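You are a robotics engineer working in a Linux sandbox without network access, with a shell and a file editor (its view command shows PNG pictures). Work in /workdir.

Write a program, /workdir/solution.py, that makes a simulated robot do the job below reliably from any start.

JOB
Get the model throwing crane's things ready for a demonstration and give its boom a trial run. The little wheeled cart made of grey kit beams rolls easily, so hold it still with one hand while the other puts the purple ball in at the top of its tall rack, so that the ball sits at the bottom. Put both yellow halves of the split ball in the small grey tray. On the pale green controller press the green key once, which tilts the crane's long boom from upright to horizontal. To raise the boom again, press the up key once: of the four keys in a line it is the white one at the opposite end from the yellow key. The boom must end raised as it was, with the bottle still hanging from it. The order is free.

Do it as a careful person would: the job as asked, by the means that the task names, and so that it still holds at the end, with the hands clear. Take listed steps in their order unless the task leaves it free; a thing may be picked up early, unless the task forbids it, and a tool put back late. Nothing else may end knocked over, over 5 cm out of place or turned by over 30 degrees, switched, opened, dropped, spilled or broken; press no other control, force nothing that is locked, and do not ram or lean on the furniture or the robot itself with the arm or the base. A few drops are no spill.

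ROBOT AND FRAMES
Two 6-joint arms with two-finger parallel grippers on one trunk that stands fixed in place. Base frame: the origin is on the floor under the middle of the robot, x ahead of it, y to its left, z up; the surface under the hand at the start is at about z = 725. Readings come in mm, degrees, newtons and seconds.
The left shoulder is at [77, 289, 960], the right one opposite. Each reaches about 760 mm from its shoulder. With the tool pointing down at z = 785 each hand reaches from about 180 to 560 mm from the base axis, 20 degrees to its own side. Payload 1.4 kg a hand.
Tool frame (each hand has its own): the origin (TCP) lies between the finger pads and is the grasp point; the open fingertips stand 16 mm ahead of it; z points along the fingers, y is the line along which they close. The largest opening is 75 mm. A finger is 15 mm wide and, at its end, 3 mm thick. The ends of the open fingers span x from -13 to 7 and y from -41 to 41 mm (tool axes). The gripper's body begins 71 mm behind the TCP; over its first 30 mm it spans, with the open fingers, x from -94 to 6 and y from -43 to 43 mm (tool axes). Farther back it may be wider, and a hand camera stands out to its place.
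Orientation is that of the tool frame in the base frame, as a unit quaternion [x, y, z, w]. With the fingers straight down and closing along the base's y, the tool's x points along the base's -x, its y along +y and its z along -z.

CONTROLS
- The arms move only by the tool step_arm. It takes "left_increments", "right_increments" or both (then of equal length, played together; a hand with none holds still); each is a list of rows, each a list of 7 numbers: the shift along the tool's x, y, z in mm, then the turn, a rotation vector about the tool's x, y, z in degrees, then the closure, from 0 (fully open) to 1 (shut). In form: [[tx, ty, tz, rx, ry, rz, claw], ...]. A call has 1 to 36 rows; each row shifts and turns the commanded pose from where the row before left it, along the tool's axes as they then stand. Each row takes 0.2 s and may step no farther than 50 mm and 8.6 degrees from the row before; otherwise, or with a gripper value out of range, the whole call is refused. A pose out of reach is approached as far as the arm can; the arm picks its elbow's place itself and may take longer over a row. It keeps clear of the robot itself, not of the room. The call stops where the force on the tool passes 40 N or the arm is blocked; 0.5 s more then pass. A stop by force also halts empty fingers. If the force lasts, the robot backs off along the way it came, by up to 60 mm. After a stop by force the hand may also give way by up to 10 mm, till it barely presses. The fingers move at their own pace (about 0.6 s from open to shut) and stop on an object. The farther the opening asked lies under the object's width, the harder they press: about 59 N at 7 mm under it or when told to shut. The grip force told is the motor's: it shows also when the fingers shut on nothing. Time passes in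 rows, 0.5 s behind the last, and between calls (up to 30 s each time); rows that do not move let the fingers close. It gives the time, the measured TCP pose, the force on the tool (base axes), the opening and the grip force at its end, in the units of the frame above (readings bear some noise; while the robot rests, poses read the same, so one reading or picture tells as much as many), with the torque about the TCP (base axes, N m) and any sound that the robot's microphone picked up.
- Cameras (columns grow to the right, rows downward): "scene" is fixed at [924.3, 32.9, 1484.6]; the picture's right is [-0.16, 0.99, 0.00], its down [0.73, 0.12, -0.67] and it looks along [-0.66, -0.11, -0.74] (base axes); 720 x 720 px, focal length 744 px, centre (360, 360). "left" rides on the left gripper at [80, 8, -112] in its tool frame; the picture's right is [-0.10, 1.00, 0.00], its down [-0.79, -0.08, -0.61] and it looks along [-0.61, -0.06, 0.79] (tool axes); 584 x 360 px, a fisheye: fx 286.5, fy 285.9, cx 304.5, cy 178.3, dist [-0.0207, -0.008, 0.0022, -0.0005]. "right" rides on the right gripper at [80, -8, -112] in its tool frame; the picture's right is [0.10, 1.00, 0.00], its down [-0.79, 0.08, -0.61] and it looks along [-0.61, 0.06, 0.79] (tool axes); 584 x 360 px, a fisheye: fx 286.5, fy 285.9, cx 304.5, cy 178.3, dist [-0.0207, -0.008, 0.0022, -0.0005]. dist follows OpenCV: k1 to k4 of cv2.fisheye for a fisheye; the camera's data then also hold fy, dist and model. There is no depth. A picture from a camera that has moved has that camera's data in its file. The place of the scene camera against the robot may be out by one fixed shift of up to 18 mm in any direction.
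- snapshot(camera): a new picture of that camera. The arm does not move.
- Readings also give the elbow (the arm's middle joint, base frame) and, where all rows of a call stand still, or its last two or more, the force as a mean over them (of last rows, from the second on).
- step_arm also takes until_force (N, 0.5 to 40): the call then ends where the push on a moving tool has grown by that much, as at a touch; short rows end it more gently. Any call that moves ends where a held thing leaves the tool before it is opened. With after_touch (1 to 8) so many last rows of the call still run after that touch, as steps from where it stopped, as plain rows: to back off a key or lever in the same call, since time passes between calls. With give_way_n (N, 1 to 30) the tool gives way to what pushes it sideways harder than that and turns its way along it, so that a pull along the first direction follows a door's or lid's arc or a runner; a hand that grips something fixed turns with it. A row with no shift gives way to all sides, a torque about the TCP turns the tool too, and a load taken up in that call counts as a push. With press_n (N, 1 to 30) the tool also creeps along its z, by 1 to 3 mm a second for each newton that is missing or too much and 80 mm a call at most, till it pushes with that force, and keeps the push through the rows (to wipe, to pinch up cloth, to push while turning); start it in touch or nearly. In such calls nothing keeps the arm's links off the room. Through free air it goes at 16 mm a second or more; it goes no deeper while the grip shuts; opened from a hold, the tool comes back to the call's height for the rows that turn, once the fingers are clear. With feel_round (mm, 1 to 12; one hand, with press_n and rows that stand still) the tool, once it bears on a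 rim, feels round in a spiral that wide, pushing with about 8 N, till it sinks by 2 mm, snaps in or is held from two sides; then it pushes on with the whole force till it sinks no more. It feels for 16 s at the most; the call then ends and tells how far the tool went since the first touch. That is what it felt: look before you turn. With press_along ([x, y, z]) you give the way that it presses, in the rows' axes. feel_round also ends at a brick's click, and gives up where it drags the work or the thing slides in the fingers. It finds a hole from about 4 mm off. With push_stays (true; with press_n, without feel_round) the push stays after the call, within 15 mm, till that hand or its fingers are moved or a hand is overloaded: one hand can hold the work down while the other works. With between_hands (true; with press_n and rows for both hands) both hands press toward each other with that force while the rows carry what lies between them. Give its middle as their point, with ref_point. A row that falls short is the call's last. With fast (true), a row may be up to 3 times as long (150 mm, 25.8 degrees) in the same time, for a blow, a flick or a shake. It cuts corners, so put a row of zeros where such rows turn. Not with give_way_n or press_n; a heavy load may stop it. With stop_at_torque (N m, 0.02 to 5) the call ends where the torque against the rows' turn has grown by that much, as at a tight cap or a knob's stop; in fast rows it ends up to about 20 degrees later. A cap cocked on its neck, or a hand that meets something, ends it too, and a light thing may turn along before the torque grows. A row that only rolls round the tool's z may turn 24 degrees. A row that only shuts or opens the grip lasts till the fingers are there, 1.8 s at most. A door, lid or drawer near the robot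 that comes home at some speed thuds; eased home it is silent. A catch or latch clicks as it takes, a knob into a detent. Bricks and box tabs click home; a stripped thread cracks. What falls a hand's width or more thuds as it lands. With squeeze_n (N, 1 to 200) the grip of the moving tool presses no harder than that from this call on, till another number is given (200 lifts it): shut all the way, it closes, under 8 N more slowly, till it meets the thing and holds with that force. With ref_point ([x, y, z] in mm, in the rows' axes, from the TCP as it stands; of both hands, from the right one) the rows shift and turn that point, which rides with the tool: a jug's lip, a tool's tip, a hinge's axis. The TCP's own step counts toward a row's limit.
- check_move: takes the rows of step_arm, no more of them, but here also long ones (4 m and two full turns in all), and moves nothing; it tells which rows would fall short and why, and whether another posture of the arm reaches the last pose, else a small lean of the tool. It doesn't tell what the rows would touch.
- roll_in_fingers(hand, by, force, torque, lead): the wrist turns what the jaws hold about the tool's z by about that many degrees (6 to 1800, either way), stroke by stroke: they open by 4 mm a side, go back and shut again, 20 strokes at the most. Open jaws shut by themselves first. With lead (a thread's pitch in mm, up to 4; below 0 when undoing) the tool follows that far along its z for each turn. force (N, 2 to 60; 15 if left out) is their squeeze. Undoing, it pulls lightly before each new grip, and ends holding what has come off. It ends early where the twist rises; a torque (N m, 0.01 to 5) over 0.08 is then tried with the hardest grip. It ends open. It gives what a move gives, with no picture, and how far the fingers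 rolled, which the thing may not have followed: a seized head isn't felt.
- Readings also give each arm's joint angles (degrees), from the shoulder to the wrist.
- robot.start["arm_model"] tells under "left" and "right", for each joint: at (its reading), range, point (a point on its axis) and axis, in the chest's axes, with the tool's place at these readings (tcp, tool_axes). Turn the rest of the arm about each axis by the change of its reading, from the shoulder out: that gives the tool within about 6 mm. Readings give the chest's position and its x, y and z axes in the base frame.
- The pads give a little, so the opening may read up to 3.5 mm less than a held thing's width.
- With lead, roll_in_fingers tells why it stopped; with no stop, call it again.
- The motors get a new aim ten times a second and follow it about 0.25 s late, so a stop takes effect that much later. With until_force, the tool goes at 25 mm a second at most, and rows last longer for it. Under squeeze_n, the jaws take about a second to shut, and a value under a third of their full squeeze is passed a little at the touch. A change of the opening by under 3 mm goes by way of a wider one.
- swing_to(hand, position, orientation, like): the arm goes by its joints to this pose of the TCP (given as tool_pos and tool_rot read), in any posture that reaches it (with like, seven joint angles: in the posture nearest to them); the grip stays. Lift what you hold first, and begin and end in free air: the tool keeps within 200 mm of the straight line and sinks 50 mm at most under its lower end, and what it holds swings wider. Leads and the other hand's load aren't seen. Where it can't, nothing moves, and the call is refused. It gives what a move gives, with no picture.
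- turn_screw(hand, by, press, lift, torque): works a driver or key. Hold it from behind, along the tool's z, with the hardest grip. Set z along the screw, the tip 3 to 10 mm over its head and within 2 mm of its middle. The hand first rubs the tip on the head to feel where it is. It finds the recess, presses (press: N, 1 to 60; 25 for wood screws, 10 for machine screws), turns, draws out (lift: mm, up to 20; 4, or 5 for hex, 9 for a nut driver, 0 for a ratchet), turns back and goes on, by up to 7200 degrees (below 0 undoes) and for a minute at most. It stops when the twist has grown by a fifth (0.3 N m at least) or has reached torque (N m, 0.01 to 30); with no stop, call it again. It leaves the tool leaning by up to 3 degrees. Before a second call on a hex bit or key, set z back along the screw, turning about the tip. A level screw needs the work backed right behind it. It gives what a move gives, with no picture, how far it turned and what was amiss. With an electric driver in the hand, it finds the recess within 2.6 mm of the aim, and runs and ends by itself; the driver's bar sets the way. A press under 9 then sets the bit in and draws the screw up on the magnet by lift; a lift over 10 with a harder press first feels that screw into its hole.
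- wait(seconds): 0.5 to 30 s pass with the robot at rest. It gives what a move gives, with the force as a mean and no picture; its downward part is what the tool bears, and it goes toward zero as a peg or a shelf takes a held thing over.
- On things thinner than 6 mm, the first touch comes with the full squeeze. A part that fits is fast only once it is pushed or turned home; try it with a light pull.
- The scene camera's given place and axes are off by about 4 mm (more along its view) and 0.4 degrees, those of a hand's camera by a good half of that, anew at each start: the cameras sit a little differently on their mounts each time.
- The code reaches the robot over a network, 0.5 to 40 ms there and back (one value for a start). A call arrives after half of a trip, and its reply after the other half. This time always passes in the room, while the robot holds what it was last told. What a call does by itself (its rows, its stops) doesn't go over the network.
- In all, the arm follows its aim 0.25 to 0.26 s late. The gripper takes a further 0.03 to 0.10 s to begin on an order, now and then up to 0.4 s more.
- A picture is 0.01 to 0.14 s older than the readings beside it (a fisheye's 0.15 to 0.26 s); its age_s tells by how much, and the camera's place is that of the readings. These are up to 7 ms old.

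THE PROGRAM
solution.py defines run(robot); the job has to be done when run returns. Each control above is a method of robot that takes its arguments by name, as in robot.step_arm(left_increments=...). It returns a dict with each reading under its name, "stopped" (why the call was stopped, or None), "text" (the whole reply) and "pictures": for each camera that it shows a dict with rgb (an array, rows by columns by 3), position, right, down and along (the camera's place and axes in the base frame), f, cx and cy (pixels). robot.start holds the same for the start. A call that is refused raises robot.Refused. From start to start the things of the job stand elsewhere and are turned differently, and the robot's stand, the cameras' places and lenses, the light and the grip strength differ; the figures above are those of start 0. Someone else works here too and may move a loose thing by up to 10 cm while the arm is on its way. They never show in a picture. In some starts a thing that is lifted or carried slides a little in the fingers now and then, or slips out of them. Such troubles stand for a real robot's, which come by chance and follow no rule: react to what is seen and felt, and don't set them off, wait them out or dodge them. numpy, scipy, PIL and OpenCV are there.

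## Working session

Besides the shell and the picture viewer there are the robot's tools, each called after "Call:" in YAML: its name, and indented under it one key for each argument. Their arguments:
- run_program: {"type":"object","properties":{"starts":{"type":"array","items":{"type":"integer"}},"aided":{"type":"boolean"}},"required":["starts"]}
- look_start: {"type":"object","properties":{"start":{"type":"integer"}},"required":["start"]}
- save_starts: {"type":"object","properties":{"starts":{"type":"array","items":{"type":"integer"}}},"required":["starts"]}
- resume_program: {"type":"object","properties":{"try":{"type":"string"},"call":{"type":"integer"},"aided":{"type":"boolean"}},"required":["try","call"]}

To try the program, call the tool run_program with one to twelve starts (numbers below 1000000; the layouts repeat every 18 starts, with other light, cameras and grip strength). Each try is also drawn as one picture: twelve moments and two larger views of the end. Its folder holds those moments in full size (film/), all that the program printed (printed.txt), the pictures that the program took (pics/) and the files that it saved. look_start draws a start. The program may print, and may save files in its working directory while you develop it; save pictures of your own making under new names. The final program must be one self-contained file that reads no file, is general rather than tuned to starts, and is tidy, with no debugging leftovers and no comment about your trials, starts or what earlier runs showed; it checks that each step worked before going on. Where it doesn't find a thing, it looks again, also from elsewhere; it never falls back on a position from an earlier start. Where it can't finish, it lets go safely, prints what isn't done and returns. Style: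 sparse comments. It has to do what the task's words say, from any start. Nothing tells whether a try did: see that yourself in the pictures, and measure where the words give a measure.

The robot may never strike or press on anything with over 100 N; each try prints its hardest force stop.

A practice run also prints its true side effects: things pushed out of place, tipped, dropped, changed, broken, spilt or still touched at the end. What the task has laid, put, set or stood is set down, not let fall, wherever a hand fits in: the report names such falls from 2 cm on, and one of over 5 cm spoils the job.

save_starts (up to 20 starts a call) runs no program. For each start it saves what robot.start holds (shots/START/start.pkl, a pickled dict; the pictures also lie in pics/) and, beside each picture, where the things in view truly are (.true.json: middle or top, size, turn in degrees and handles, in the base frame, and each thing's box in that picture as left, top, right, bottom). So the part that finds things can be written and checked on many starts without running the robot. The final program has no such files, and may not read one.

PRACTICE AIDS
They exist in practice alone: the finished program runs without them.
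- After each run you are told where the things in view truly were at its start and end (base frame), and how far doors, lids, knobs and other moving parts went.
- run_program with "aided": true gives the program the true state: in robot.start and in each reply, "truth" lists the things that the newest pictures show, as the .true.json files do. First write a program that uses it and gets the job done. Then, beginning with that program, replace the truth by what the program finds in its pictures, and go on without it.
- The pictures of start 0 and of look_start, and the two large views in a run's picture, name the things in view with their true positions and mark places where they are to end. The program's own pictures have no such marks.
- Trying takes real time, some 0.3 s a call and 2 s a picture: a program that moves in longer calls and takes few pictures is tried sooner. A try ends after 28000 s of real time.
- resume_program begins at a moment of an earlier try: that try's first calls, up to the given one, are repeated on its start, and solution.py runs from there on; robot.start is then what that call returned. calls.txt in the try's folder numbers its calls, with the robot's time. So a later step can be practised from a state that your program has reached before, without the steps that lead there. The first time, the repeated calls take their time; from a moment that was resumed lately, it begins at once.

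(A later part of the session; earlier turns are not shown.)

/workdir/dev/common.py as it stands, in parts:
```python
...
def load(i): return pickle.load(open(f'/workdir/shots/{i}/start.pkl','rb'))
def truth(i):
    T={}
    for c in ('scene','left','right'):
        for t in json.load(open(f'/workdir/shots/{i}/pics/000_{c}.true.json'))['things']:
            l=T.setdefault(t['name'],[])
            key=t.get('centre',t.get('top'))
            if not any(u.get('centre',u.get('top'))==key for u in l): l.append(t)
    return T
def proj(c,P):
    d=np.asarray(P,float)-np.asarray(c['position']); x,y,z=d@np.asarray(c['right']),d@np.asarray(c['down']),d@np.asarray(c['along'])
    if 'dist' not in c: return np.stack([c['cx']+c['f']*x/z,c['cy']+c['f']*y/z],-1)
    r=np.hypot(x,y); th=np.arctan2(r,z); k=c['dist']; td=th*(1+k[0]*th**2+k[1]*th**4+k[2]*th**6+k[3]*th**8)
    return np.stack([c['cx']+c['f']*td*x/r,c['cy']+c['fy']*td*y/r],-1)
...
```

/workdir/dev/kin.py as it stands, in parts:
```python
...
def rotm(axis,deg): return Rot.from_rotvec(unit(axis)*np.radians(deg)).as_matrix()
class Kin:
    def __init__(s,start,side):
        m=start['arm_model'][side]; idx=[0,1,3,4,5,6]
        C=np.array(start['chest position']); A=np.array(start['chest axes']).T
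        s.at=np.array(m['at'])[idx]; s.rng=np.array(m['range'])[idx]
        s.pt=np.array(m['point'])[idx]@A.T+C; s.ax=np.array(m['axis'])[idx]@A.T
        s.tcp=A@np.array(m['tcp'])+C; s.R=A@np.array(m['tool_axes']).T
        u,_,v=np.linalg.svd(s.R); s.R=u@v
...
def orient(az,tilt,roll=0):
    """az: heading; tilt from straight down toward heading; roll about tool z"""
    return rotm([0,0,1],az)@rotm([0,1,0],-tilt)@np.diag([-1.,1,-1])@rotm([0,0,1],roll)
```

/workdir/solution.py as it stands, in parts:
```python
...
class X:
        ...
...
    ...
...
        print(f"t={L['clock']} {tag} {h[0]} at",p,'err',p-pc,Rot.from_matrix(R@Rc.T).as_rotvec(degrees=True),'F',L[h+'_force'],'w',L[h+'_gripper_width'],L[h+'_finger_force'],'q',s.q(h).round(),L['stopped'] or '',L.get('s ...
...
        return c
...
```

```bash
cd /workdir; cat > dev/xlib.py <<'E'
import numpy as np, pickle, os
from scipy.spatial.transform import Rotation as Rot
from kin import *
np.set_printoptions(precision=1,suppress=True,linewidth=200)
class X:
    def __init__(s,robot):
        s.r=robot; s.last=robot.start; s.log=[]; s.truth=robot.start.get('truth')
        s.cmd={h:s.pose(h) for h in ('left','right')}; s.claw={h:0. for h in ('left','right')}
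        if 'arm_model' in robot.start: s.K={h:Kin(robot.start,h) for h in ('left','right')}
    def pose(s,h): return np.array(s.last[h+'_tool_pos']),Rot.from_quat(s.last[h+'_tool_rot']).as_matrix()
    def q(s,h): return np.array(s.last[h+'_joint angles'])[[0,1,3,4,5,6]]
    def thing(s,n,k=0): return [t for t in s.truth if t['name']==n][k]
    def rows(s,h,p,R,step=25,turn=6,claw=None):
        p0,R0=s.cmd[h]; rv=Rot.from_matrix(R0.T@R).as_rotvec(degrees=True)
        n=int(max(1,np.ceil(np.linalg.norm(p-p0)/step),np.ceil(np.linalg.norm(rv)/turn)))
        if claw is not None: s.claw[h]=claw
        out=[];Rc=R0
        for i in range(n):
            out.append([*map(float,Rc.T@(p-p0)/n),*map(float,rv/n),s.claw[h]]); Rc=Rc@Rot.from_rotvec(rv/n,degrees=True).as_matrix()
        s.cmd[h]=(np.array(p,float),R); return out
    def go(s,h,p,R=None,step=25,turn=6,claw=None,tag='',**kw):
        p=np.array(p,float); R=s.cmd[h][1] if R is None else R
        rows=s.rows(h,p,R,step,turn,claw)
        for i in range(0,len(rows),36):
            s.last=s.r.step_arm(**{h+'_increments':rows[i:i+36]},**kw)
            if s.last['stopped']: break
        s.rep(h,tag); return s.last
    def rep(s,h,tag=''):
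        p,R=s.pose(h); pc,Rc=s.cmd[h]; L=s.last
        print(f"t={L['clock']} {tag} {h[0]} at",p,'err',p-pc,Rot.from_matrix(R@Rc.T).as_rotvec(degrees=True),'F',L[h+'_force'],'w',L[h+'_gripper_width'],L[h+'_finger_force'],'q',s.q(h).round(),L['stopped'] or '',L.get('sound',''))
    def wait(s,t): s.last=s.r.wait(seconds=t); return s.last
    def snap(s,cam,tag=''):
        r=s.r.snapshot(camera=cam); c=r['pictures'][cam]
        s.log.append(dict(cam=cam,tag=tag,pic=c,truth=r.get('truth'),state={k:v for k,v in s.last.items() if k not in('pictures','truth','text')}))
        return c
    def save(s): pickle.dump(s.log,open('log.pkl','wb'))
E
cat > dev/mk.sh <<'E'
#!/bin/bash
# builds an exploration solution.py from kin+xlib+script
cd /workdir; (cat dev/kin.py; grep -v '^from kin' dev/xlib.py; cat $1) > solution.py
E
chmod +x dev/mk.sh
cat > dev/e1.py <<'E'
def run(robot):
    print(os.getcwd(), os.path.exists('/workdir/dev'))
    x=X(robot)
    x.go('right',[280,-200,1050],orient(0,20))
    x.go('left',[380,150,1050],orient(-20,45),tag='a'); x.snap('left'); x.snap('scene')
    for k in range(3): x.go('left',x.cmd['left'][0],tag='zero')
    for k in range(6): x.go('left',x.cmd['left'][0]+[0,0,1.5],tag='up1.5')
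    for k in range(6): x.go('left',x.cmd['left'][0]+[0,1.5,0],tag='y1.5')
    for k in range(6): x.go('left',x.cmd['left'][0]+[-1.5,0,0],tag='x-1.5')
    x.go('left',[380,150,1050],orient(10,45,60),tag='b'); x.snap('left'); x.snap('scene')
    x.go('left',[380,100,1100],orient(-20,45,100),tag='b'); x.snap('left'); x.snap('scene')
    x.go('left',[450,50,1150],orient(-70,90,0),tag='c'); x.snap('scene'); x.snap('left'); x.snap('right')
    x.go('left',[450,50,1150],orient(-70,90,-45),tag='c'); x.snap('scene')
    x.go('left',[450,50,1150],orient(-70,90,45),tag='c'); x.snap('scene')
    x.go('left',[450,50,1150],orient(-70,90,45),claw=1,tag='c'); x.wait(1); x.snap('scene'); x.snap('left')
    x.save()
E
dev/mk.sh dev/e1.py
```

```text
(no output)
```

Call:
run_program:
  starts: [2]
  aided: true

```text
start 2: the program ran to its end; ended at 36 s after 43 calls; force stops 0; side effects: none; picture: runs/003_start2/film.png
truly, at the start (base frame, mm): ball cart middle [424.0, -144.0, 834.0], turned -105.0 degrees; plastic ball middle [590.0, -250.0, 751.0], turned -118.0 degrees; cart ball rack top [414.0, -147.0, 770.0], turned -105.0 degrees; half of a split ball middle [542.0, 152.0, 738.0], turned -117.0 degrees; grey scrap tray top [467.0, 42.0, 728.0], turned -135.0 degrees; half of a split ball middle [537.0, -71.0, 738.0], turned -135.0 degrees; level key middle [675.0, -6.0, 770.0], slid to -0.0 (shut 0.0, open 2.0); up key middle [687.0, 17.0, 770.0], slid to -0.0 (shut 0.0, open 2.0); ball gate middle [384.0, -136.0, 781.0], turned to 0.0 degrees (shut 0.0, open 95.0); cart front wheel middle [341.0, -177.0, 736.0], turned to 0.0 degrees (shut 0.0, open 360.0); cart lamp key middle [479.0, -158.0, 796.0], slid to -0.0 (shut 0.0, open 2.0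); cart front wheel middle [369.0, -74.0, 736.0], turned to 0.0 degrees (shut 0.0, open 360.0); cart wheel middle [441.0, -218.0, 753.0], turned to 0.0 degrees (shut 0.0, open 360.0); cart wheel middle [476.0, -88.0, 753.0], turned to 0.0 degrees (shut 0.0, open 360.0); printer front flap middle [315.0, -491.0, 935.0], turned to -0.0 degrees (shut 0.0, open 88.0); scrap tray middle [467.0, 42.0, 742.0], turned -135.0 degrees
truly, at the end (base frame, mm): ball cart middle [424.0, -144.0, 834.0], turned -105.0 degrees; plastic ball middle [590.0, -250.0, 751.0], turned -118.0 degrees; cart ball rack top [414.0, -147.0, 770.0], turned -105.0 degrees; half of a split ball middle [542.0, 152.0, 738.0], turned -117.0 degrees; grey scrap tray top [467.0, 42.0, 728.0], turned -135.0 degrees; half of a split ball middle [537.0, -71.0, 738.0], turned -135.0 degrees; level key middle [675.0, -6.0, 770.0], slid to -0.0 (shut 0.0, open 2.0); up key middle [687.0, 17.0, 770.0], slid to -0.0 (shut 0.0, open 2.0); ball gate middle [384.0, -136.0, 781.0], turned to 0.0 degrees (shut 0.0, open 95.0); printer front flap middle [315.0, -491.0, 935.0], turned to -0.0 degrees (shut 0.0, open 88.0); cart front wheel middle [341.0, -177.0, 736.0], turned to 0.0 degrees (shut 0.0, open 360.0); cart lamp key middle [479.0, -158.0, 796.0], slid to -0.0 (shut 0.0, open 2.0); long boom middle [654.0, 250.0, 977.0], turned to -0.0 degrees (shut 0.0, open 54.0); cart wheel middle [441.0, -218.0, 753.0], turned to 0.0 degrees (shut 0.0, open 360.0); cart front wheel middle [369.0, -74.0, 736.0], turned to 0.0 degrees (shut 0.0, open 360.0); cart wheel middle [476.0, -88.0, 753.0], turned to 0.0 degrees (shut 0.0, open 360.0)
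truly, parts that move: level key slides from 0 (shut) to 2 (open) mm: -0 at the start, -0 to -0 on the way, -0 at the end; up key slides from 0 (shut) to 2 (open) mm: -0 at the start, -0 to -0 on the way, -0 at the end; ball gate turns from 0 (shut) to 95 (open) degrees: 0 at the start, 0 to 0 on the way, 0 at the end; cart front wheel turns from 0 (shut) to 360 (open) degrees: 0 at the start, 0 to 0 on the way, 0 at the end; cart lamp key slides from 0 (shut) to 2 (open) mm: -0 at the start, -0 to -0 on the way, -0 at the end; cart front wheel turns from 0 (shut) to 360 (open) degrees: 0 at the start, 0 to 0 on the way, 0 at the end; cart wheel turns from 0 (shut) to 360 (open) degrees: 0 at the start, 0 to 0 on the way, 0 at the end; cart wheel turns from 0 (shut) to 360 (open) degrees: 0 at the start, 0 to 0 on the way, 0 at the end
2.0, -0.7, -1.3] w 75.1 0.1 q [ 26. -12. 106.  41.  94.   5.]  
t=11.7 y1.5 l at [ 380.9  152.9 1056.6] err [ 0.9 -0.1 -2.4] [-0.1  0.3  0.2] F [-1.0, 0.1, -1.7] w 75.1 0.0 q [ 26. -12. 106.  41.  94.   5.]  
t=12.4 y1.5 l at [ 381.2  153.5 1056.5] err [ 1.2 -1.  -2.5] [-0.1  0.3  0.2] F [0.3, -1.6, -1.0] w 75.1 0.1 q [ 26. -12. 106.  41.  94.   4.]  
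t=13.1 y1.5 l at [ 381.6  155.4 1056.8] err [ 1.6 -0.6 -2.2] [-0.1  0.3  0.2] F [1.6, -1.4, -0.2] w 75.1 0.1 q [ 26. -12. 106.  41.  94.   4.]  
t=13.8 y1.5 l at [ 382.   156.7 1056.7] err [ 2.  -0.8 -2.3] [-0.1  0.3  0.2] F [1.9, -1.2, -1.1] w 75.1 0.0 q [ 25. -12. 106.  41.  94.   4.]  
t=14.5 y1.5 l at [ 381.9  157.9 1058.5] err [ 1.9 -1.1 -0.5] [-0.3 -0.1  0.2] F [2.0, -1.6, 0.1] w 75.1 0.1 q [ 25. -12. 106.  41.  94.   4.]  
t=15.2 x-1.5 l at [ 380.7  157.7 1059.8] err [ 2.2 -1.3  0.8] [-0.3 -0.2  0.2] F [3.0, -1.9, 1.8] w 75.1 0.1 q [ 25. -12. 107.  41.  94.   4.]  
t=15.9 x-1.5 l at [ 379.5  158.5 1060.5] err [ 2.5 -0.5  1.5] [-0.4 -0.2  0.1] F [2.9, -1.5, 4.1] w 75.1 0.0 q [ 25. -13. 107.  41.  94.   4.]  
t=16.6 x-1.5 l at [ 378.3  157.9 1060.5] err [ 2.8 -1.1  1.5] [-0.4 -0.3  0. ] F [2.7, -0.8, 2.9] w 75.1 0.1 q [ 25. -13. 107.  41.  94.   4.]  
t=17.4 x-1.5 l at [ 376.7  158.5 1061.1] err [ 2.7 -0.5  2.1] [-0.4 -0.3  0. ] F [2.7, -0.8, 2.0] w 75.1 0.0 q [ 25. -13. 107.  41.  94.   4.]  
t=18.1 x-1.5 l at [ 375.3  157.9 1060.5] err [ 2.8 -1.1  1.5] [-0.4 -0.2 -0.2] F [2.2, 0.1, 1.2] w 75.1 0.1 q [ 26. -14. 107.  41.  94.   4.]  
t=18.8 x-1.5 l at [ 374.9  158.1 1060.8] err [ 3.9 -0.9  1.8] [-0.4 -0.2 -0.2] F [3.7, -1.0, 1.8] w 75.1 0.0 q [ 26. -14. 107.  41.  94.   4.]  
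t=20.9 b l at [ 379.2  150.1 1049.1] err [-0.8  0.1 -0.9] [-0.7 -0.2  0. ] F [-1.3, 3.8, -2.4] w 75.1 0.1 q [ 42.  -2. 100.  49. 124. -17.]  
t=23.6 b l at [ 379.9  100.3 1094.6] err [-0.1  0.3 -5.4] [0.5 0.1 0.1] F [0.1, 1.5, -1.4] w 75.1 0.1 q [ 46.  -9. 103.  44. 109. -81.]  
t=27.6 c l at [ 448.1   49.1 1156.1] err [-1.9 -0.9  6.1] [-0.2 -0.4  0.2] F [-0.1, -1.8, 0.9] w 75.1 0.1 q [ 16.  -0. 110. -20.  36.   0.]  
t=29.7 c l at [ 447.9   49.7 1150.2] err [-2.1 -0.3  0.2] [-0.1 -0.1  0.2] F [-2.6, 0.2, 0.7] w 75.1 0.0 q [ 13.   6. 108. -24.  33.  45.]  
t=33.5 c l at [ 451.2   51.4 1148.6] err [ 1.2  1.4 -1.4] [-0.1  0.8 -0.3] F [4.1, -0.5, 0.8] w 75.1 0.0 q [ 18.  -4. 118. -23.  38. -44.]  
t=34.6 c l at [ 450.9   51.1 1146.5] err [ 0.9  1.1 -3.5] [0.  0.5 0.2] F [1.2, -0.3, -0.2] w 0.2 43.8 q [ 19.  -4. 118. -24.  39. -45.]
```

```bash
cd /workdir; ls runs/003_start2; head -14 runs/003_start2/printed.txt | cut -c1-130; cat >> dev/common.py <<'E'
from PIL import Image
import cv2
np.set_printoptions(precision=1,suppress=True,linewidth=200)
def runlog(r):
    d=glob.glob(f'/workdir/runs/{r:03d}_*')[0]
    return pickle.load(open(glob.glob(d+'/**/log.pkl',recursive=True)[0],'rb'))
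def gam(im,g=0.6): return (255*(im/255.)**g).astype(np.uint8)
def mont(ims,cols,name='a',scale=1):
    h=max(i.shape[0] for i in ims); w=max(i.shape[1] for i in ims)
    rows=(len(ims)+cols-1)//cols; o=np.zeros((rows*h,cols*w,3),np.uint8)
    for k,i in enumerate(ims):
        if i.ndim==2: i=np.dstack([i]*3)
        o[k//cols*h:k//cols*h+i.shape[0],k%cols*w:k%cols*w+i.shape[1]]=i
    if scale!=1: o=cv2.resize(o,None,fx=scale,fy=scale,interpolation=cv2.INTER_AREA if scale<1 else cv2.INTER_CUBIC)
    Image.fromarray(o).save(f'/workdir/dev/{name}.png')
E
python3 -c "
import sys; sys.path.insert(0,'dev')
from common import *
L=runlog(3)
mont([gam(e['pic']['rgb']) for e in L if e['cam']!='scene'],3,'a')
mont([gam(e['pic']['rgb'])[:480] for e in L if e['cam']=='scene'][1:],3,'b',0.8)
for e in L:
    for t in e['truth']:
        if 'boom' in t['name'] or 'bottle' in t['name'] or 'crane' in t['name']: print(t)
"
```

```text
calls.txt
film
film.png
log.pkl
pics
printed.txt
solution.py
/workdir/runs/003_start2 True
t=1.5  r at [ 278.9 -199.7 1049.6] err [-1.1  0.3 -0.4] [ 0.1  0.5 -0.3] F [2.4, 0.9, 3.0] w 75.0 0.1 q [ 26. -12.  99.  76.  98. 
t=3.8 a l at [ 379.8  149.7 1050.7] err [-0.2 -0.3  0.7] [-0.1  0.4  0.1] F [1.5, -3.1, 2.5] w 75.1 0.1 q [ 27. -12. 108.  40.  95
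t=4.5 zero l at [ 379.7  149.8 1050.9] err [-0.3 -0.2  0.9] [-0.1  0.4  0.1] F [1.4, -2.6, 2.3] w 75.1 0.2 q [ 27. -12. 108.  40. 
t=5.2 zero l at [ 379.7  149.9 1050.9] err [-0.3 -0.1  0.9] [-0.1  0.4  0.1] F [1.5, -1.6, 3.4] w 75.1 0.0 q [ 27. -12. 108.  40. 
t=6.0 zero l at [ 379.7  149.9 1050.9] err [-0.3 -0.1  0.9] [-0.1  0.4  0.1] F [1.7, -1.5, 1.8] w 75.1 0.1 q [ 27. -12. 108.  40. 
t=6.7 up1.5 l at [ 379.7  150.  1050.9] err [-0.3  0.  -0.6] [-0.1  0.4  0.1] F [1.5, -1.9, 0.8] w 75.1 0.2 q [ 27. -12. 108.  40.
t=7.4 up1.5 l at [ 379.8  150.1 1050.9] err [-0.2  0.1 -2.1] [-0.1  0.4  0.2] F [-0.5, -0.8, -0.9] w 75.1 0.0 q [ 27. -12. 108.  4
t=8.1 up1.5 l at [ 379.6  150.2 1051. ] err [-0.4  0.2 -3.5] [-0.1  0.4  0.1] F [0.9, -2.2, -0.6] w 75.1 0.1 q [ 27. -12. 108.  40
t=8.8 up1.5 l at [ 379.3  150.  1052.9] err [-0.7  0.  -3.1] [-0.1  0.4  0.1] F [-1.7, 0.2, -2.7] w 75.1 0.0 q [ 27. -12. 107.  40
t=9.5 up1.5 l at [ 379.8  149.8 1055.5] err [-0.2 -0.2 -2. ] [-0.2  0.3  0.1] F [-3.5, 1.9, -3.8] w 75.1 0.1 q [ 27. -12. 107.  40
t=10.2 up1.5 l at [ 379.4  150.  1056.6] err [-0.6  0.  -2.4] [-0.2  0.1  0.1] F [-1.9, 0.1, -2.4] w 75.1 0.0 q [ 27. -12. 106.  4
t=10.9 y1.5 l at [ 380.1  151.5 1056.5] err [ 0.1  0.  -2.5] [-0.2  0.3  0.1] F [-2.0, -0.7, -1.3] w 75.1 0.1 q [ 26. -12. 106.  4
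t=11.7 y1.5 l at [ 380.9  152.9 1056.6] err [ 0.9 -0.1 -2.4] [-0.1  0.3  0.2] F [-1.0, 0.1, -1.7] w 75.1 0.0 q [ 26. -12. 106.  41
{'name': 'long boom', 'centre': [654.0, 250.0, 977.0], 'handles': [[704.0, 201.0, 1038.0]], 'moves': 'turns', 'axis': [0.71, 0.71, 0.0], 'pivot': [597.0, 308.0, 906.0], 'now': -0.0, 'shut_open': [0.0, 54.0]}
{'name': 'long boom', 'centre': [654.0, 250.0, 977.0], 'handles': [[704.0, 201.0, 1038.0]], 'moves': 'turns', 'axis': [0.71, 0.71, 0.0], 'pivot': [597.0, 308.0, 906.0], 'now': -0.0, 'shut_open': [0.0, 54.0]}
{'name': 'long boom', 'centre': [654.0, 250.0, 977.0], 'handles': [[704.0, 201.0, 1038.0]], 'moves': 'turns', 'axis': [0.71, 0.71, 0.0], 'pivot': [597.0, 308.0, 906.0], 'now': -0.0, 'shut_open': [0.0, 54.0]}
{'name': 'long boom', 'centre': [654.0, 250.0, 977.0], 'handles': [[704.0, 201.0, 1038.0]], 'moves': 'turns', 'axis': [0.71, 0.71, 0.0], 'pivot': [597.0, 308.0, 906.0], 'now': -0.0, 'shut_open': [0.0, 54.0]}
{'name': 'long boom', 'centre': [654.0, 250.0, 977.0], 'handles': [[704.0, 201.0, 1038.0]], 'moves': 'turns', 'axis': [0.71, 0.71, 0.0], 'pivot': [597.0, 308.0, 906.0], 'now': -0.0, 'shut_open': [0.0, 54.0]}
{'name': 'long boom', 'centre': [654.0, 250.0, 977.0], 'handles': [[704.0, 201.0, 1038.0]], 'moves': 'turns', 'axis': [0.71, 0.71, 0.0], 'pivot': [597.0, 308.0, 906.0], 'now': -0.0, 'shut_open': [0.0, 54.0]}
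{'name': 'long boom', 'centre': [654.0, 250.0, 977.0], 'handles': [[704.0, 201.0, 1038.0]], 'moves': 'turns', 'axis': [0.71, 0.71, 0.0], 'pivot': [597.0, 308.0, 906.0], 'now': -0.0, 'shut_open': [0.0, 54.0]}
{'name': 'long boom', 'centre': [654.0, 250.0, 977.0], 'handles': [[704.0, 201.0, 1038.0]], 'moves': 'turns', 'axis': [0.71, 0.71, 0.0], 'pivot': [597.0, 308.0, 906.0], 'now': -0.0, 'shut_open': [0.0, 54.0]}
{'name': 'long boom', 'centre': [654.0, 250.0, 977.0], 'handles': [[704.0, 201.0, 1038.0]], 'moves': 'turns', 'axis': [0.71, 0.71, 0.0], 'pivot': [597.0, 308.0, 906.0], 'now': -0.0, 'shut_open': [0.0, 54.0]}
{'name': 'long boom', 'centre': [654.0, 250.0, 977.0], 'handles': [[704.0, 201.0, 1038.0]], 'moves': 'turns', 'axis': [0.71, 0.71, 0.0], 'pivot': [597.0, 308.0, 906.0], 'now': -0.0, 'shut_open': [0.0, 54.0]}
{'name': 'long boom', 'centre': [654.0, 250.0, 977.0], 'handles': [[704.0, 201.0, 1038.0]], 'moves': 'turns', 'axis': [0.71, 0.71, 0.0], 'pivot': [597.0, 308.0, 906.0], 'now': -0.0, 'shut_open': [0.0, 54.0]}
{'name': 'long boom', 'centre': [654.0, 250.0, 977.0], 'handles': [[704.0, 201.0, 1038.0]], 'moves': 'turns', 'axis': [0.71, 0.71, 0.0], 'pivot': [597.0, 308.0, 906.0], 'now': -0.0, 'shut_open': [0.0, 54.0]}
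{'name': 'long boom', 'centre': [654.0, 250.0, 977.0], 'handles': [[704.0, 201.0, 1038.0]], 'moves': 'turns', 'axis': [0.71, 0.71, 0.0], 'pivot': [597.0, 308.0, 906.0], 'now': -0.0, 'shut_open': [0.0, 54.0]}
```

View /workdir/dev/a.png

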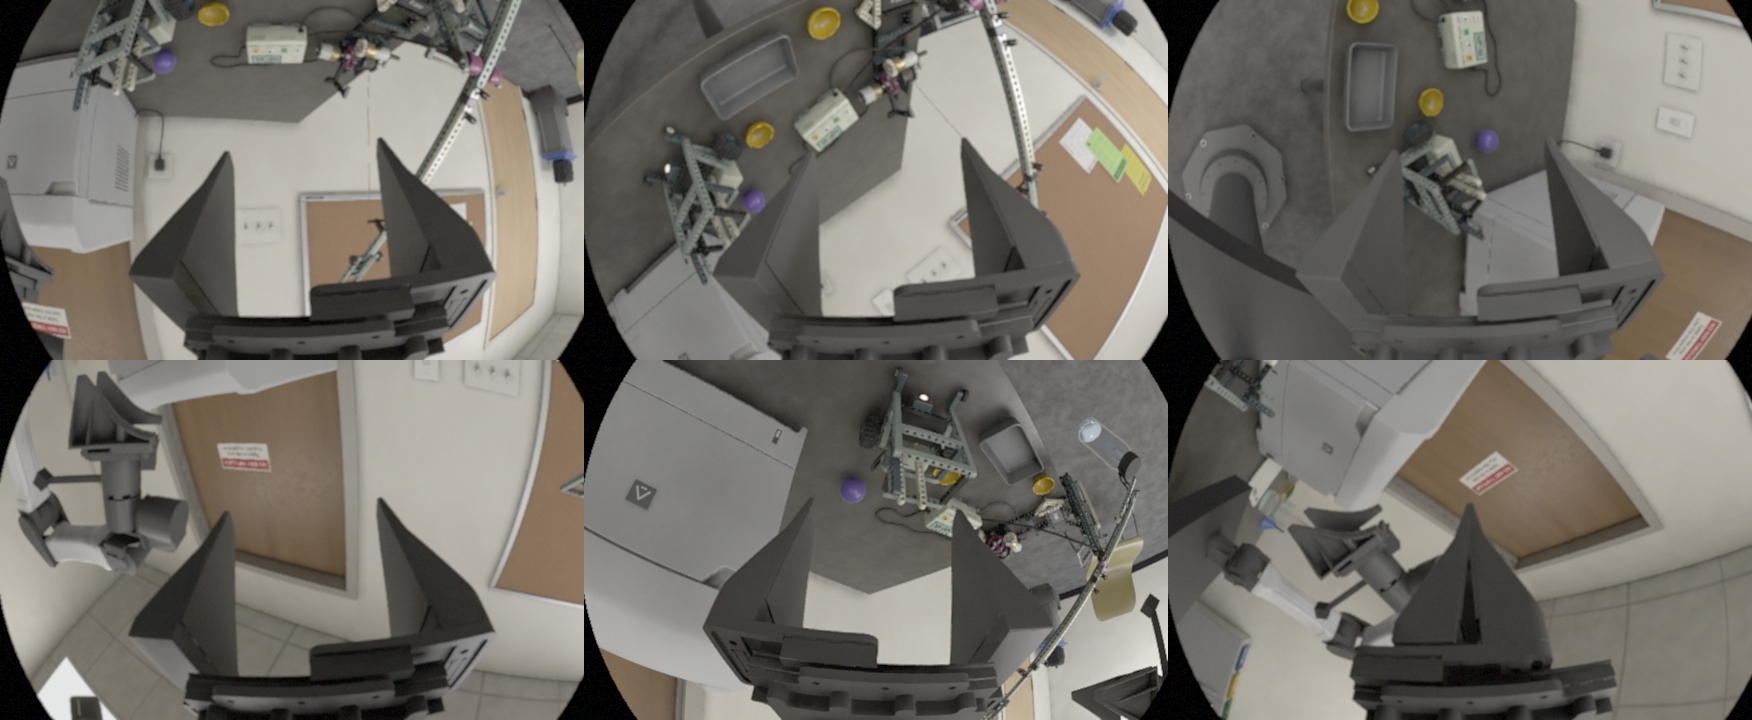

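View /workdir/dev/b.png

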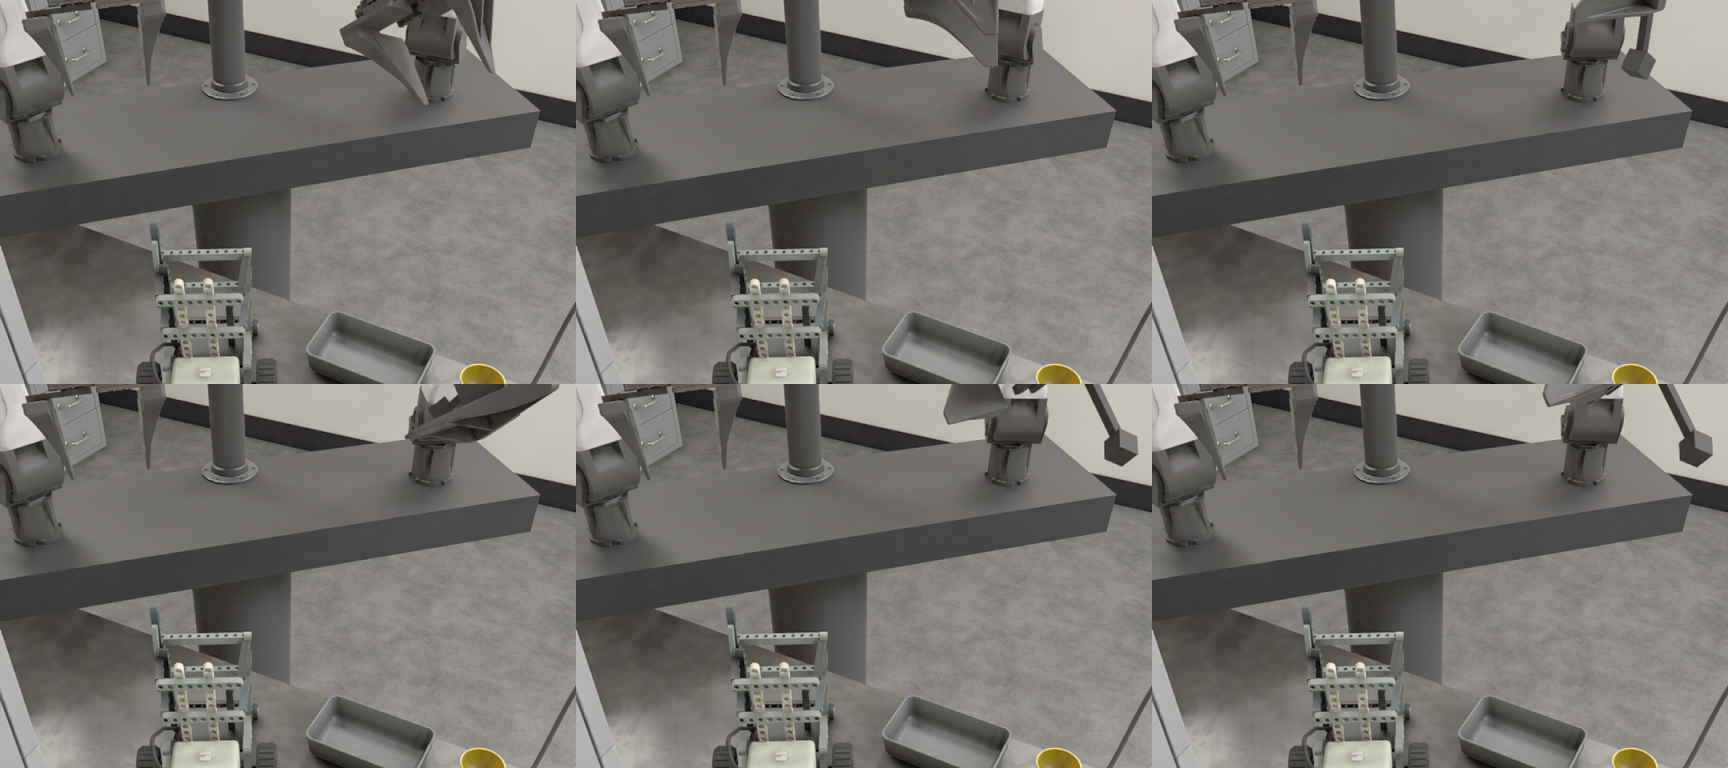

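```bash
cd /workdir; cat > dev/e2.py <<'E'
def run(robot):
    x=X(robot)
    x.go('right',[280,-230,1020],orient(0,20))
    c=robot.start['pictures']['scene']
    x.go('left',[400,100,1000],orient(-40,45))
    z=-np.array(c['right']); a=np.array(c['along']); d=np.array(c['down'])
    P=np.array([470,-40,985.])
    for xx in (d,a):
        R=np.array([xx,np.cross(z,xx),z]).T; R=Rot.from_matrix(R).as_matrix()
        x.go('left',P,R,claw=0); x.wait(0.6); x.snap('scene','g')
        x.go('left',P,R,claw=1); x.wait(0.6); x.snap('scene','g')
    k=np.array(x.thing('level key')['handles'][0])
    x.go('left',[480,80,950],orient(-26,50,0))
    for roll,off in ((0,[-40,20,100]),(0,[-10,5,50]),(90,[-40,20,100]),(90,[-15,7,50]),(90,[0,0,30])):
        x.go('left',k+off,orient(-26,52,roll),tag='key'); x.snap('left','key')
    x.snap('scene','key')
    x.save()
E
dev/mk.sh dev/e2.py
```

```text
(no output)
```

Call:
run_program:
  starts: [2]
  aided: true

```text
start 2: the program ran to its end; ended at 31 s after 26 calls; force stops 0; side effects: none; picture: runs/004_start2/film.png
truly, at the start (base frame, mm): ball cart middle [424.0, -144.0, 834.0], turned -105.0 degrees; plastic ball middle [590.0, -250.0, 751.0], turned -118.0 degrees; cart ball rack top [414.0, -147.0, 770.0], turned -105.0 degrees; half of a split ball middle [542.0, 152.0, 738.0], turned -117.0 degrees; grey scrap tray top [467.0, 42.0, 728.0], turned -135.0 degrees; half of a split ball middle [537.0, -71.0, 738.0], turned -135.0 degrees; level key middle [675.0, -6.0, 770.0], slid to -0.0 (shut 0.0, open 2.0); up key middle [687.0, 17.0, 770.0], slid to -0.0 (shut 0.0, open 2.0); ball gate middle [384.0, -136.0, 781.0], turned to 0.0 degrees (shut 0.0, open 95.0); cart front wheel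 middle [341.0, -177.0, 736.0], turned to 0.0 degrees (shut 0.0, open 360.0); cart lamp key middle [479.0, -158.0, 796.0], slid to -0.0 (shut 0.0, open 2.0); cart front wheel middle [369.0, -74.0, 736.0], turned to 0.0 degrees (shut 0.0, open 360.0); cart wheel middle [441.0, -218.0, 753.0], turned to 0.0 degrees (shut 0.0, open 360.0); cart wheel middle [476.0, -88.0, 753.0], turned to 0.0 degrees (shut 0.0, open 360.0); printer front flap middle [315.0, -491.0, 935.0], turned to -0.0 degrees (shut 0.0, open 88.0); scrap tray middle [467.0, 42.0, 742.0], turned -135.0 degrees
truly, at the end (base frame, mm): ball cart middle [424.0, -144.0, 834.0], turned -105.0 degrees; plastic ball middle [590.0, -250.0, 751.0], turned -118.0 degrees; cart ball rack top [414.0, -147.0, 770.0], turned -105.0 degrees; half of a split ball middle [542.0, 152.0, 738.0], turned -117.0 degrees; grey scrap tray top [467.0, 42.0, 728.0], turned -135.0 degrees; half of a split ball middle [537.0, -71.0, 738.0], turned -135.0 degrees; level key middle [675.0, -6.0, 770.0], slid to -0.0 (shut 0.0, open 2.0); up key middle [687.0, 17.0, 770.0], slid to -0.0 (shut 0.0, open 2.0); arm key middle [662.0, -29.0, 770.0], slid to -0.0 (shut 0.0, open 2.0); controller power key middle [715.0, 1.0, 770.0], slid to -0.0 (shut 0.0, open 2.0); crane controller middle [678.0, -25.0, 747.0], turned -119.0 degrees; throw key middle [649.0, -52.0, 770.0], slid to -0.0 (shut 0.0, open 2.0); winch motor cable middle [662.0, 117.0, 745.0]; catch motor cable middle [733.0, -107.0, 731.0]; winch motor pinion middle [717.0, 133.0, 775.0], turned to 0.0 degrees (shut 0.0, open 360.0); boom catch middle [809.0, 62.0, 787.0], turned to -0.0 degrees (shut 0.0, open 20.0)
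truly, parts that move: level key slides from 0 (shut) to 2 (open) mm: -0 at the start, -0 to -0 on the way, -0 at the end; up key slides from 0 (shut) to 2 (open) mm: -0 at the start, -0 to -0 on the way, -0 at the end; ball gate turns from 0 (shut) to 95 (open) degrees: 0 at the start, 0 to 0 on the way, 0 at the end; cart front wheel turns from 0 (shut) to 360 (open) degrees: 0 at the start, 0 to 0 on the way, 0 at the end; cart lamp key slides from 0 (shut) to 2 (open) mm: -0 at the start, -0 to -0 on the way, -0 at the end; cart front wheel turns from 0 (shut) to 360 (open) degrees: 0 at the start, 0 to 0 on the way, 0 at the end; cart wheel turns from 0 (shut) to 360 (open) degrees: 0 at the start, 0 to 0 on the way, 0 at the end; cart wheel turns from 0 (shut) to 360 (open) degrees: 0 at the start, 0 to 0 on the way, 0 at the end
t=1.4  r at [ 278.6 -228.1 1020. ] err [-1.4  1.9  0. ] [0.3 0.4 0.1] F [2.5, 2.1, 3.4] w 75.0 0.1 q [ 19. -16. 109.  69.  96.  18.]  
t=3.9  l at [400.6 100.6 998.2] err [ 0.6  0.6 -1.8] [0.1 0.5 0.4] F [2.5, -3.0, 1.1] w 75.1 0.1 q [ 28.  -2. 112.  27.  82.  -8.]  
t=7.8  l at [469.4 -39.8 988.3] err [-0.6  0.2  3.3] [-0.3  0.2  0.4] F [-7.1, 1.8, 1.9] w 75.1 0.1 q [ 22.  39. 101. -55.   5. -37.]  
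t=10.0  l at [469.5 -39.3 982.9] err [-0.5  0.7 -2.1] [0.2 0.6 0.3] F [-1.7, -0.2, -0.1] w 0.0 43.7 q [ 22.  39. 101. -50.   5. -41.]  
t=14.9  l at [468.8 -40.5 988.3] err [-1.2 -0.5  3.3] [ 0.1 -0.3 -0.1] F [-6.9, 3.0, 1.1] w 74.8 0.0 q [ 21.  50.  79. -38.   4.  47.]  
t=17.1  l at [468.9 -40.6 988.7] err [-1.1 -0.6  3.7] [ 0.1 -0.2  0.1] F [-3.6, 0.9, 0.5] w 0.0 43.8 q [ 21.  50.  79. -38.   4.  47.]  
t=21.8  l at [480.7  81.1 946.6] err [ 0.7  1.1 -3.4] [ 0.2  0.7 -0. ] F [6.1, -1.8, 0.2] w 0.0 44.0 q [ 28.  14. 109.   8.  91.   1.]  
t=23.9 key l at [633.9  11.2 877.9] err [-1.1 -2.8  5.9] [-0.4 -0.4  0.3] F [-10.1, 4.4, -0.1] w 0.0 43.8 q [27. 54. 63. 11. 91.  1.]  
t=25.0 key l at [664.8  -1.8 828.4] err [-0.2 -0.8  6.4] [-0.3 -0.4  0.4] F [-14.7, 7.4, 1.0] w 0.0 44.1 q [27. 68. 47. 12. 91.  1.]  
t=28.5 key l at [634.4  15.7 862.1] err [-0.6  1.7 -9.9] [-0.   1.2  0.3] F [0.9, 0.0, -0.7] w 0.0 44.1 q [ 31.  52.  77.   0.  94. -86.]  
t=29.6 key l at [657.1   3.4 822.9] err [-2.9  2.4  0.9] [-0.2  0.7  0.3] F [-7.5, 4.5, 2.3] w 0.0 44.1 q [ 31.  62.  67.  -1.  94. -86.]  
t=30.5 key l at [675.6  -6.  807.5] err [0.6 0.  5.5] [-0.6 -0.2  0.2] F [-11.4, 6.1, 2.4] w 0.0 43.6 q [ 31.  69.  57.   1.  94. -86.]
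```

```bash
cd /workdir; python3 -c "
import sys; sys.path.insert(0,'dev')
from common import *; from kin import *
L=runlog(4)
ims=[]
for e in L[:4]:
    c=e['pic']; p=np.array(e['state']['left_tool_pos']); R=Rot.from_quat(e['state']['left_tool_rot']).as_matrix()
    # rectify onto the tool plane facing the camera, 2.5 px/mm
    ax=0 if abs(R[:,0]@c['along'])<0.5 else 1
    zz,xx=np.meshgrid(np.arange(40,-280,-0.4),np.arange(-120,110,0.4))
    P=p+zz[...,None]*R[:,2]+xx[...,None]*R[:,ax]
    uv=proj(c,P).astype(np.float32); im=cv2.remap(gam(c['rgb']),uv[...,0],uv[...,1],cv2.INTER_CUBIC)
    for z in range(40,-280,-20):
        u=int((40-z)/0.4); im[:8,u]=255; cv2.putText(im,str(z),(u-8,20),0,0.35,(255,255,0))
        for x in range(-120,110,20): im[int((x+120)/0.4),u]=(255,0,0); cv2.circle(im,(u,int((x+120)/0.4)),1,(255,0,0))
    for x in range(-120,110,20): cv2.putText(im,str(x),(0,int((x+120)/0.4)),0,0.35,(255,255,0))
    ims.append(im)
mont(ims,2,'a')
mont([gam(e['pic']['rgb']) for e in L if e['cam']!='scene']+[cv2.resize(gam(L[-1]['pic']['rgb'])[270:],(584,360))],3,'b')
"
```

```text
(no output)
```

View /workdir/dev/a.png

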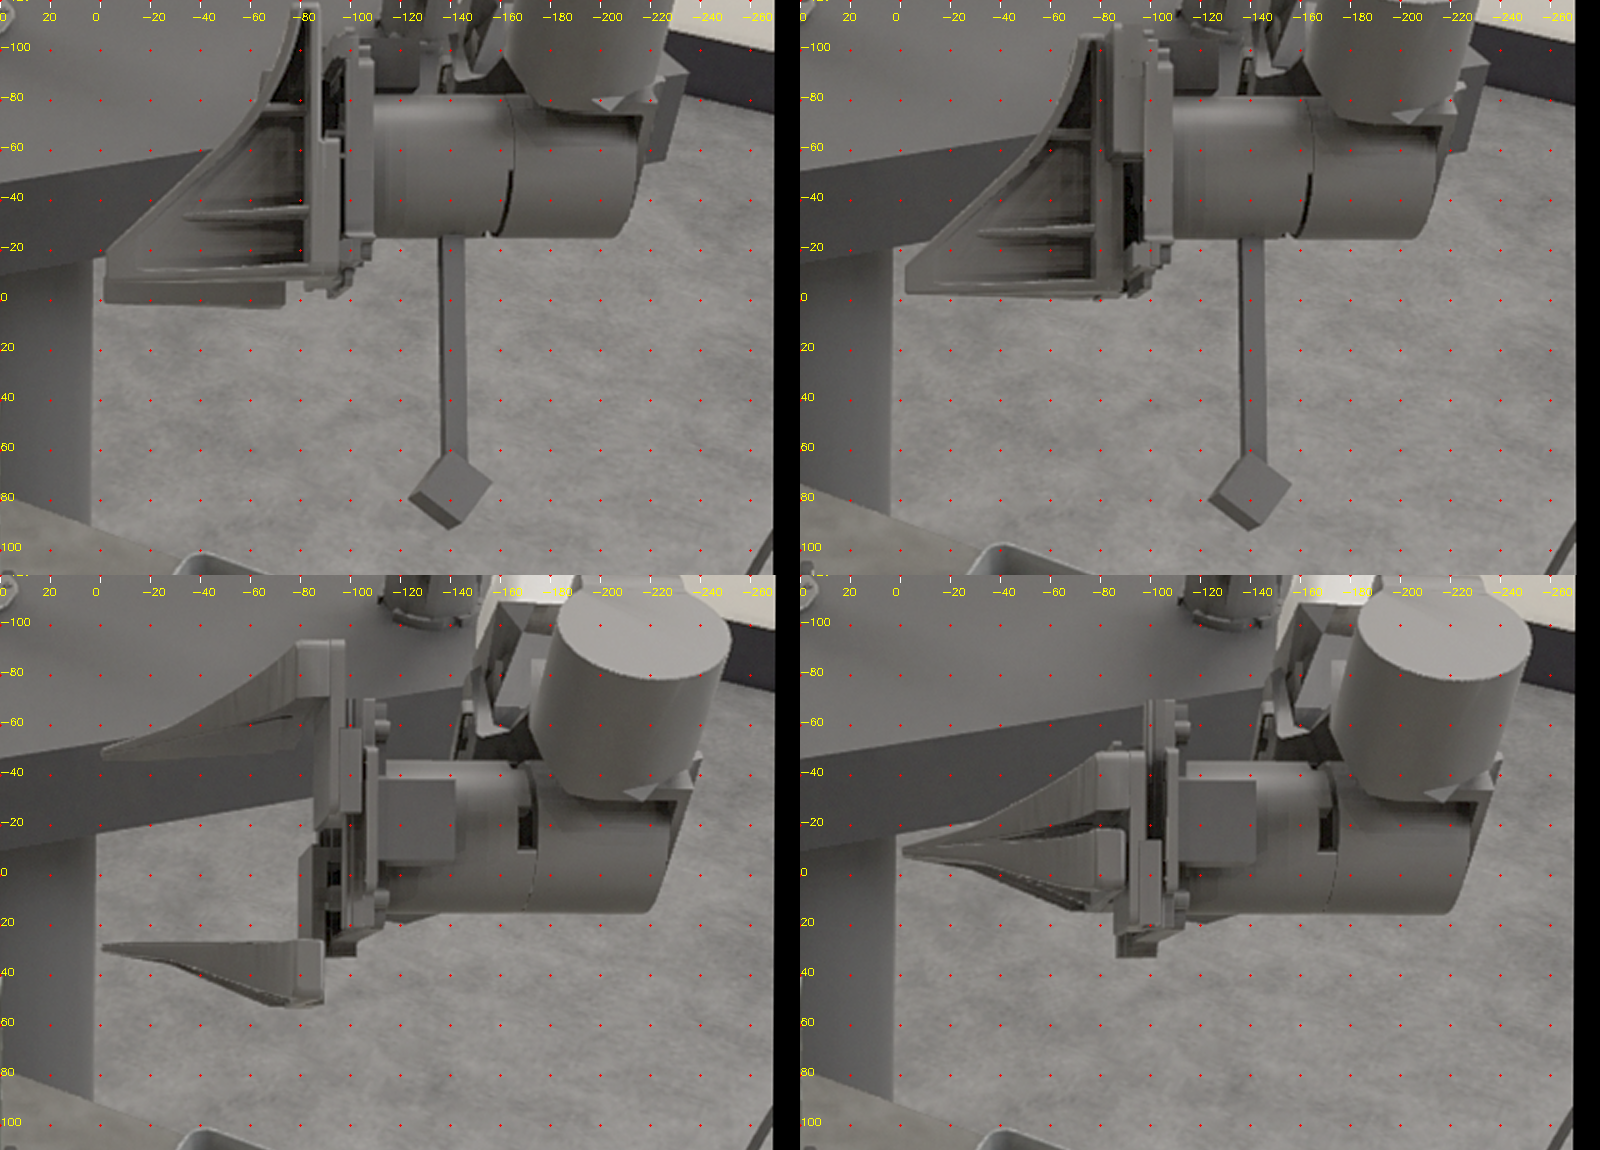

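View /workdir/dev/b.png

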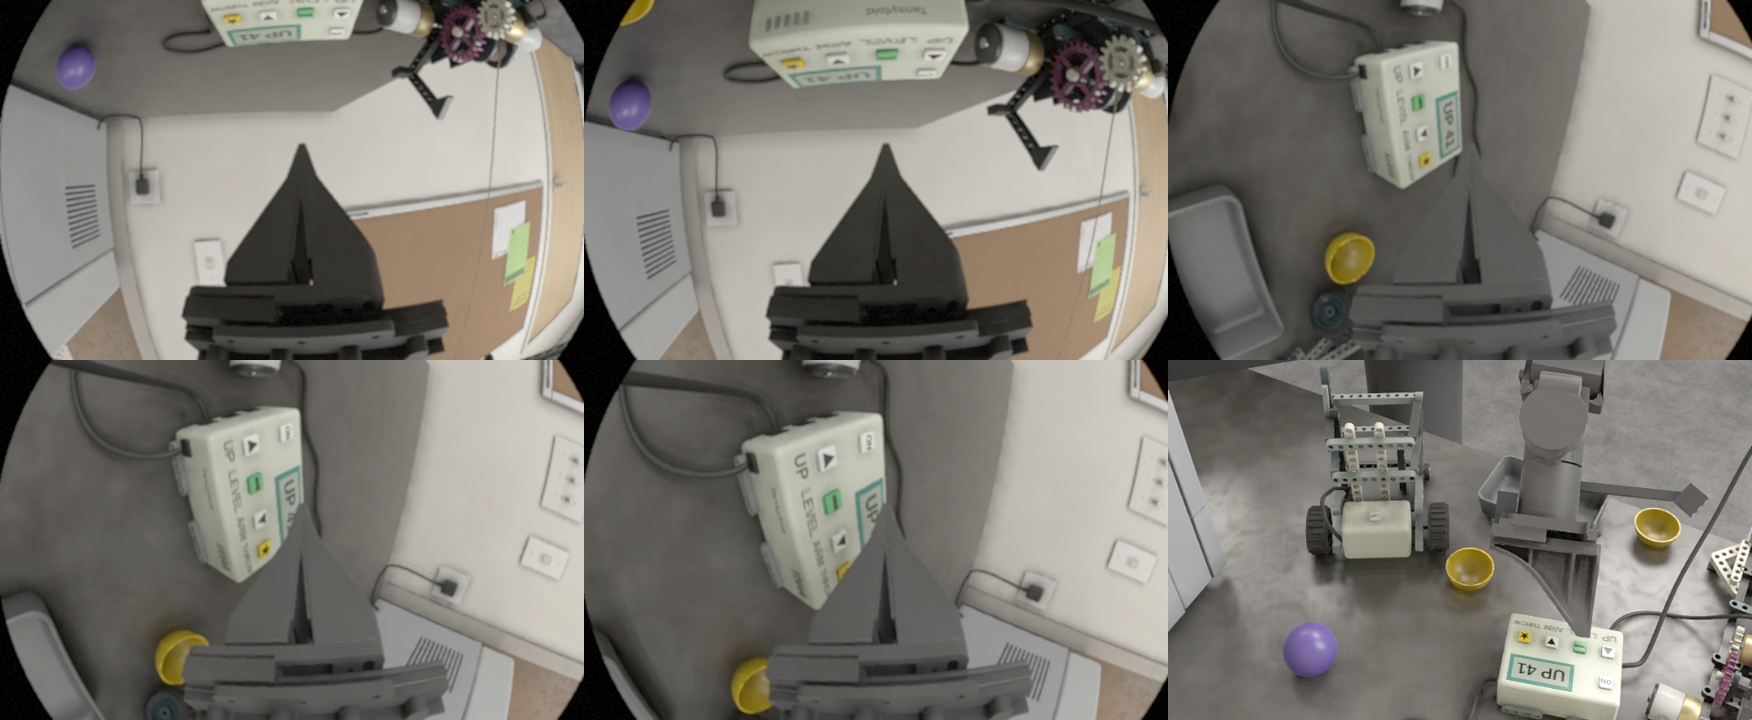

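```bash
cd /workdir
python3 -c "
import sys; sys.path.insert(0,'dev')
from common import *; from kin import *
L=runlog(4)
seen=set()
for e in L:
    for t in e['truth']:
        if t['name'] not in seen and t['name'] in('crane controller','winch motor cable','throw key','controller power key'): seen.add(t['name']); print(t)
def view(i,o,ax1,ax2,r1,r2,k=4):
    s=load(i); T=truth(i); c=dict(s['pictures']['scene']); r=T['cart ball rack'][0]; R=rotm([0,0,1],r['yaw']); O=np.array([*r['top'][:2],0])
    b=[t for t in json.load(open(f'shots/{i}/pics/000_scene.true.json'))['things'] if t['name']=='cart lamp key'][0]
    # align by the lamp key's box
    bb=b['box']; sh=np.array([bb[0]+bb[2],bb[1]+bb[3]])/2-0.5-proj(c,b['centre'])
    a,bq=np.meshgrid(np.arange(*r1,np.sign(r1[1]-r1[0])/k),np.arange(*r2,np.sign(r2[1]-r2[0])/k))
    P=(np.array(o)+a[...,None]*np.array(ax1)+bq[...,None]*np.array(ax2))@R.T+O
    uv=(proj(c,P)+sh).astype(np.float32); im=cv2.remap(gam(c['rgb']),uv[...,0],uv[...,1],cv2.INTER_CUBIC)
    for u in range(-100,1000,20):
        for v in range(-100,1000,20):
            if min(r1)<=u<=max(r1) and min(r2)<=v<=max(r2):
                p=(int(abs(u-r1[0])*k),int(abs(v-r2[0])*k)); cv2.circle(im,p,1,(255,0,0),-1)
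                cv2.putText(im,str(u),(p[0]-10,12),0,0.4,(255,255,0)); cv2.putText(im,str(v),(0,p[1]+4),0,0.4,(255,255,0))
    return im
mont([view(2,[0,40,0],[1,0,0],[0,0,1],(80,-90),(950,720)),view(7,[-55,0,0],[0,1,0],[0,0,1],(90,-80),(950,720)),view(5,[0,0,893],[1,0,0],[0,1,0],(80,-90),(-90,120))],3)
"
```

```text
{'name': 'throw key', 'centre': [649.0, -52.0, 770.0], 'handles': [[649.0, -52.0, 772.0]], 'moves': 'slides', 'axis': [0.0, 0.0, -1.0], 'now': -0.0, 'shut_open': [0.0, 2.0]}
{'name': 'controller power key', 'centre': [715.0, 1.0, 770.0], 'handles': [[715.0, 1.0, 772.0]], 'moves': 'slides', 'axis': [0.0, 0.0, -1.0], 'now': -0.0, 'shut_open': [0.0, 2.0]}
{'name': 'crane controller', 'centre': [678.0, -25.0, 747.0], 'size': [112.0, 90.0, 44.0], 'yaw': -119.0, 'tilt': 0, 'foot_top_z': [725.0, 769.0]}
{'name': 'winch motor cable', 'centre': [662.0, 117.0, 745.0], 'corners': [[661.0, 36.0, 742.0], [720.0, 171.0, 775.0], [702.0, 175.0, 773.0], [635.0, 66.0, 731.0]], 'top_z': 775.0}
```

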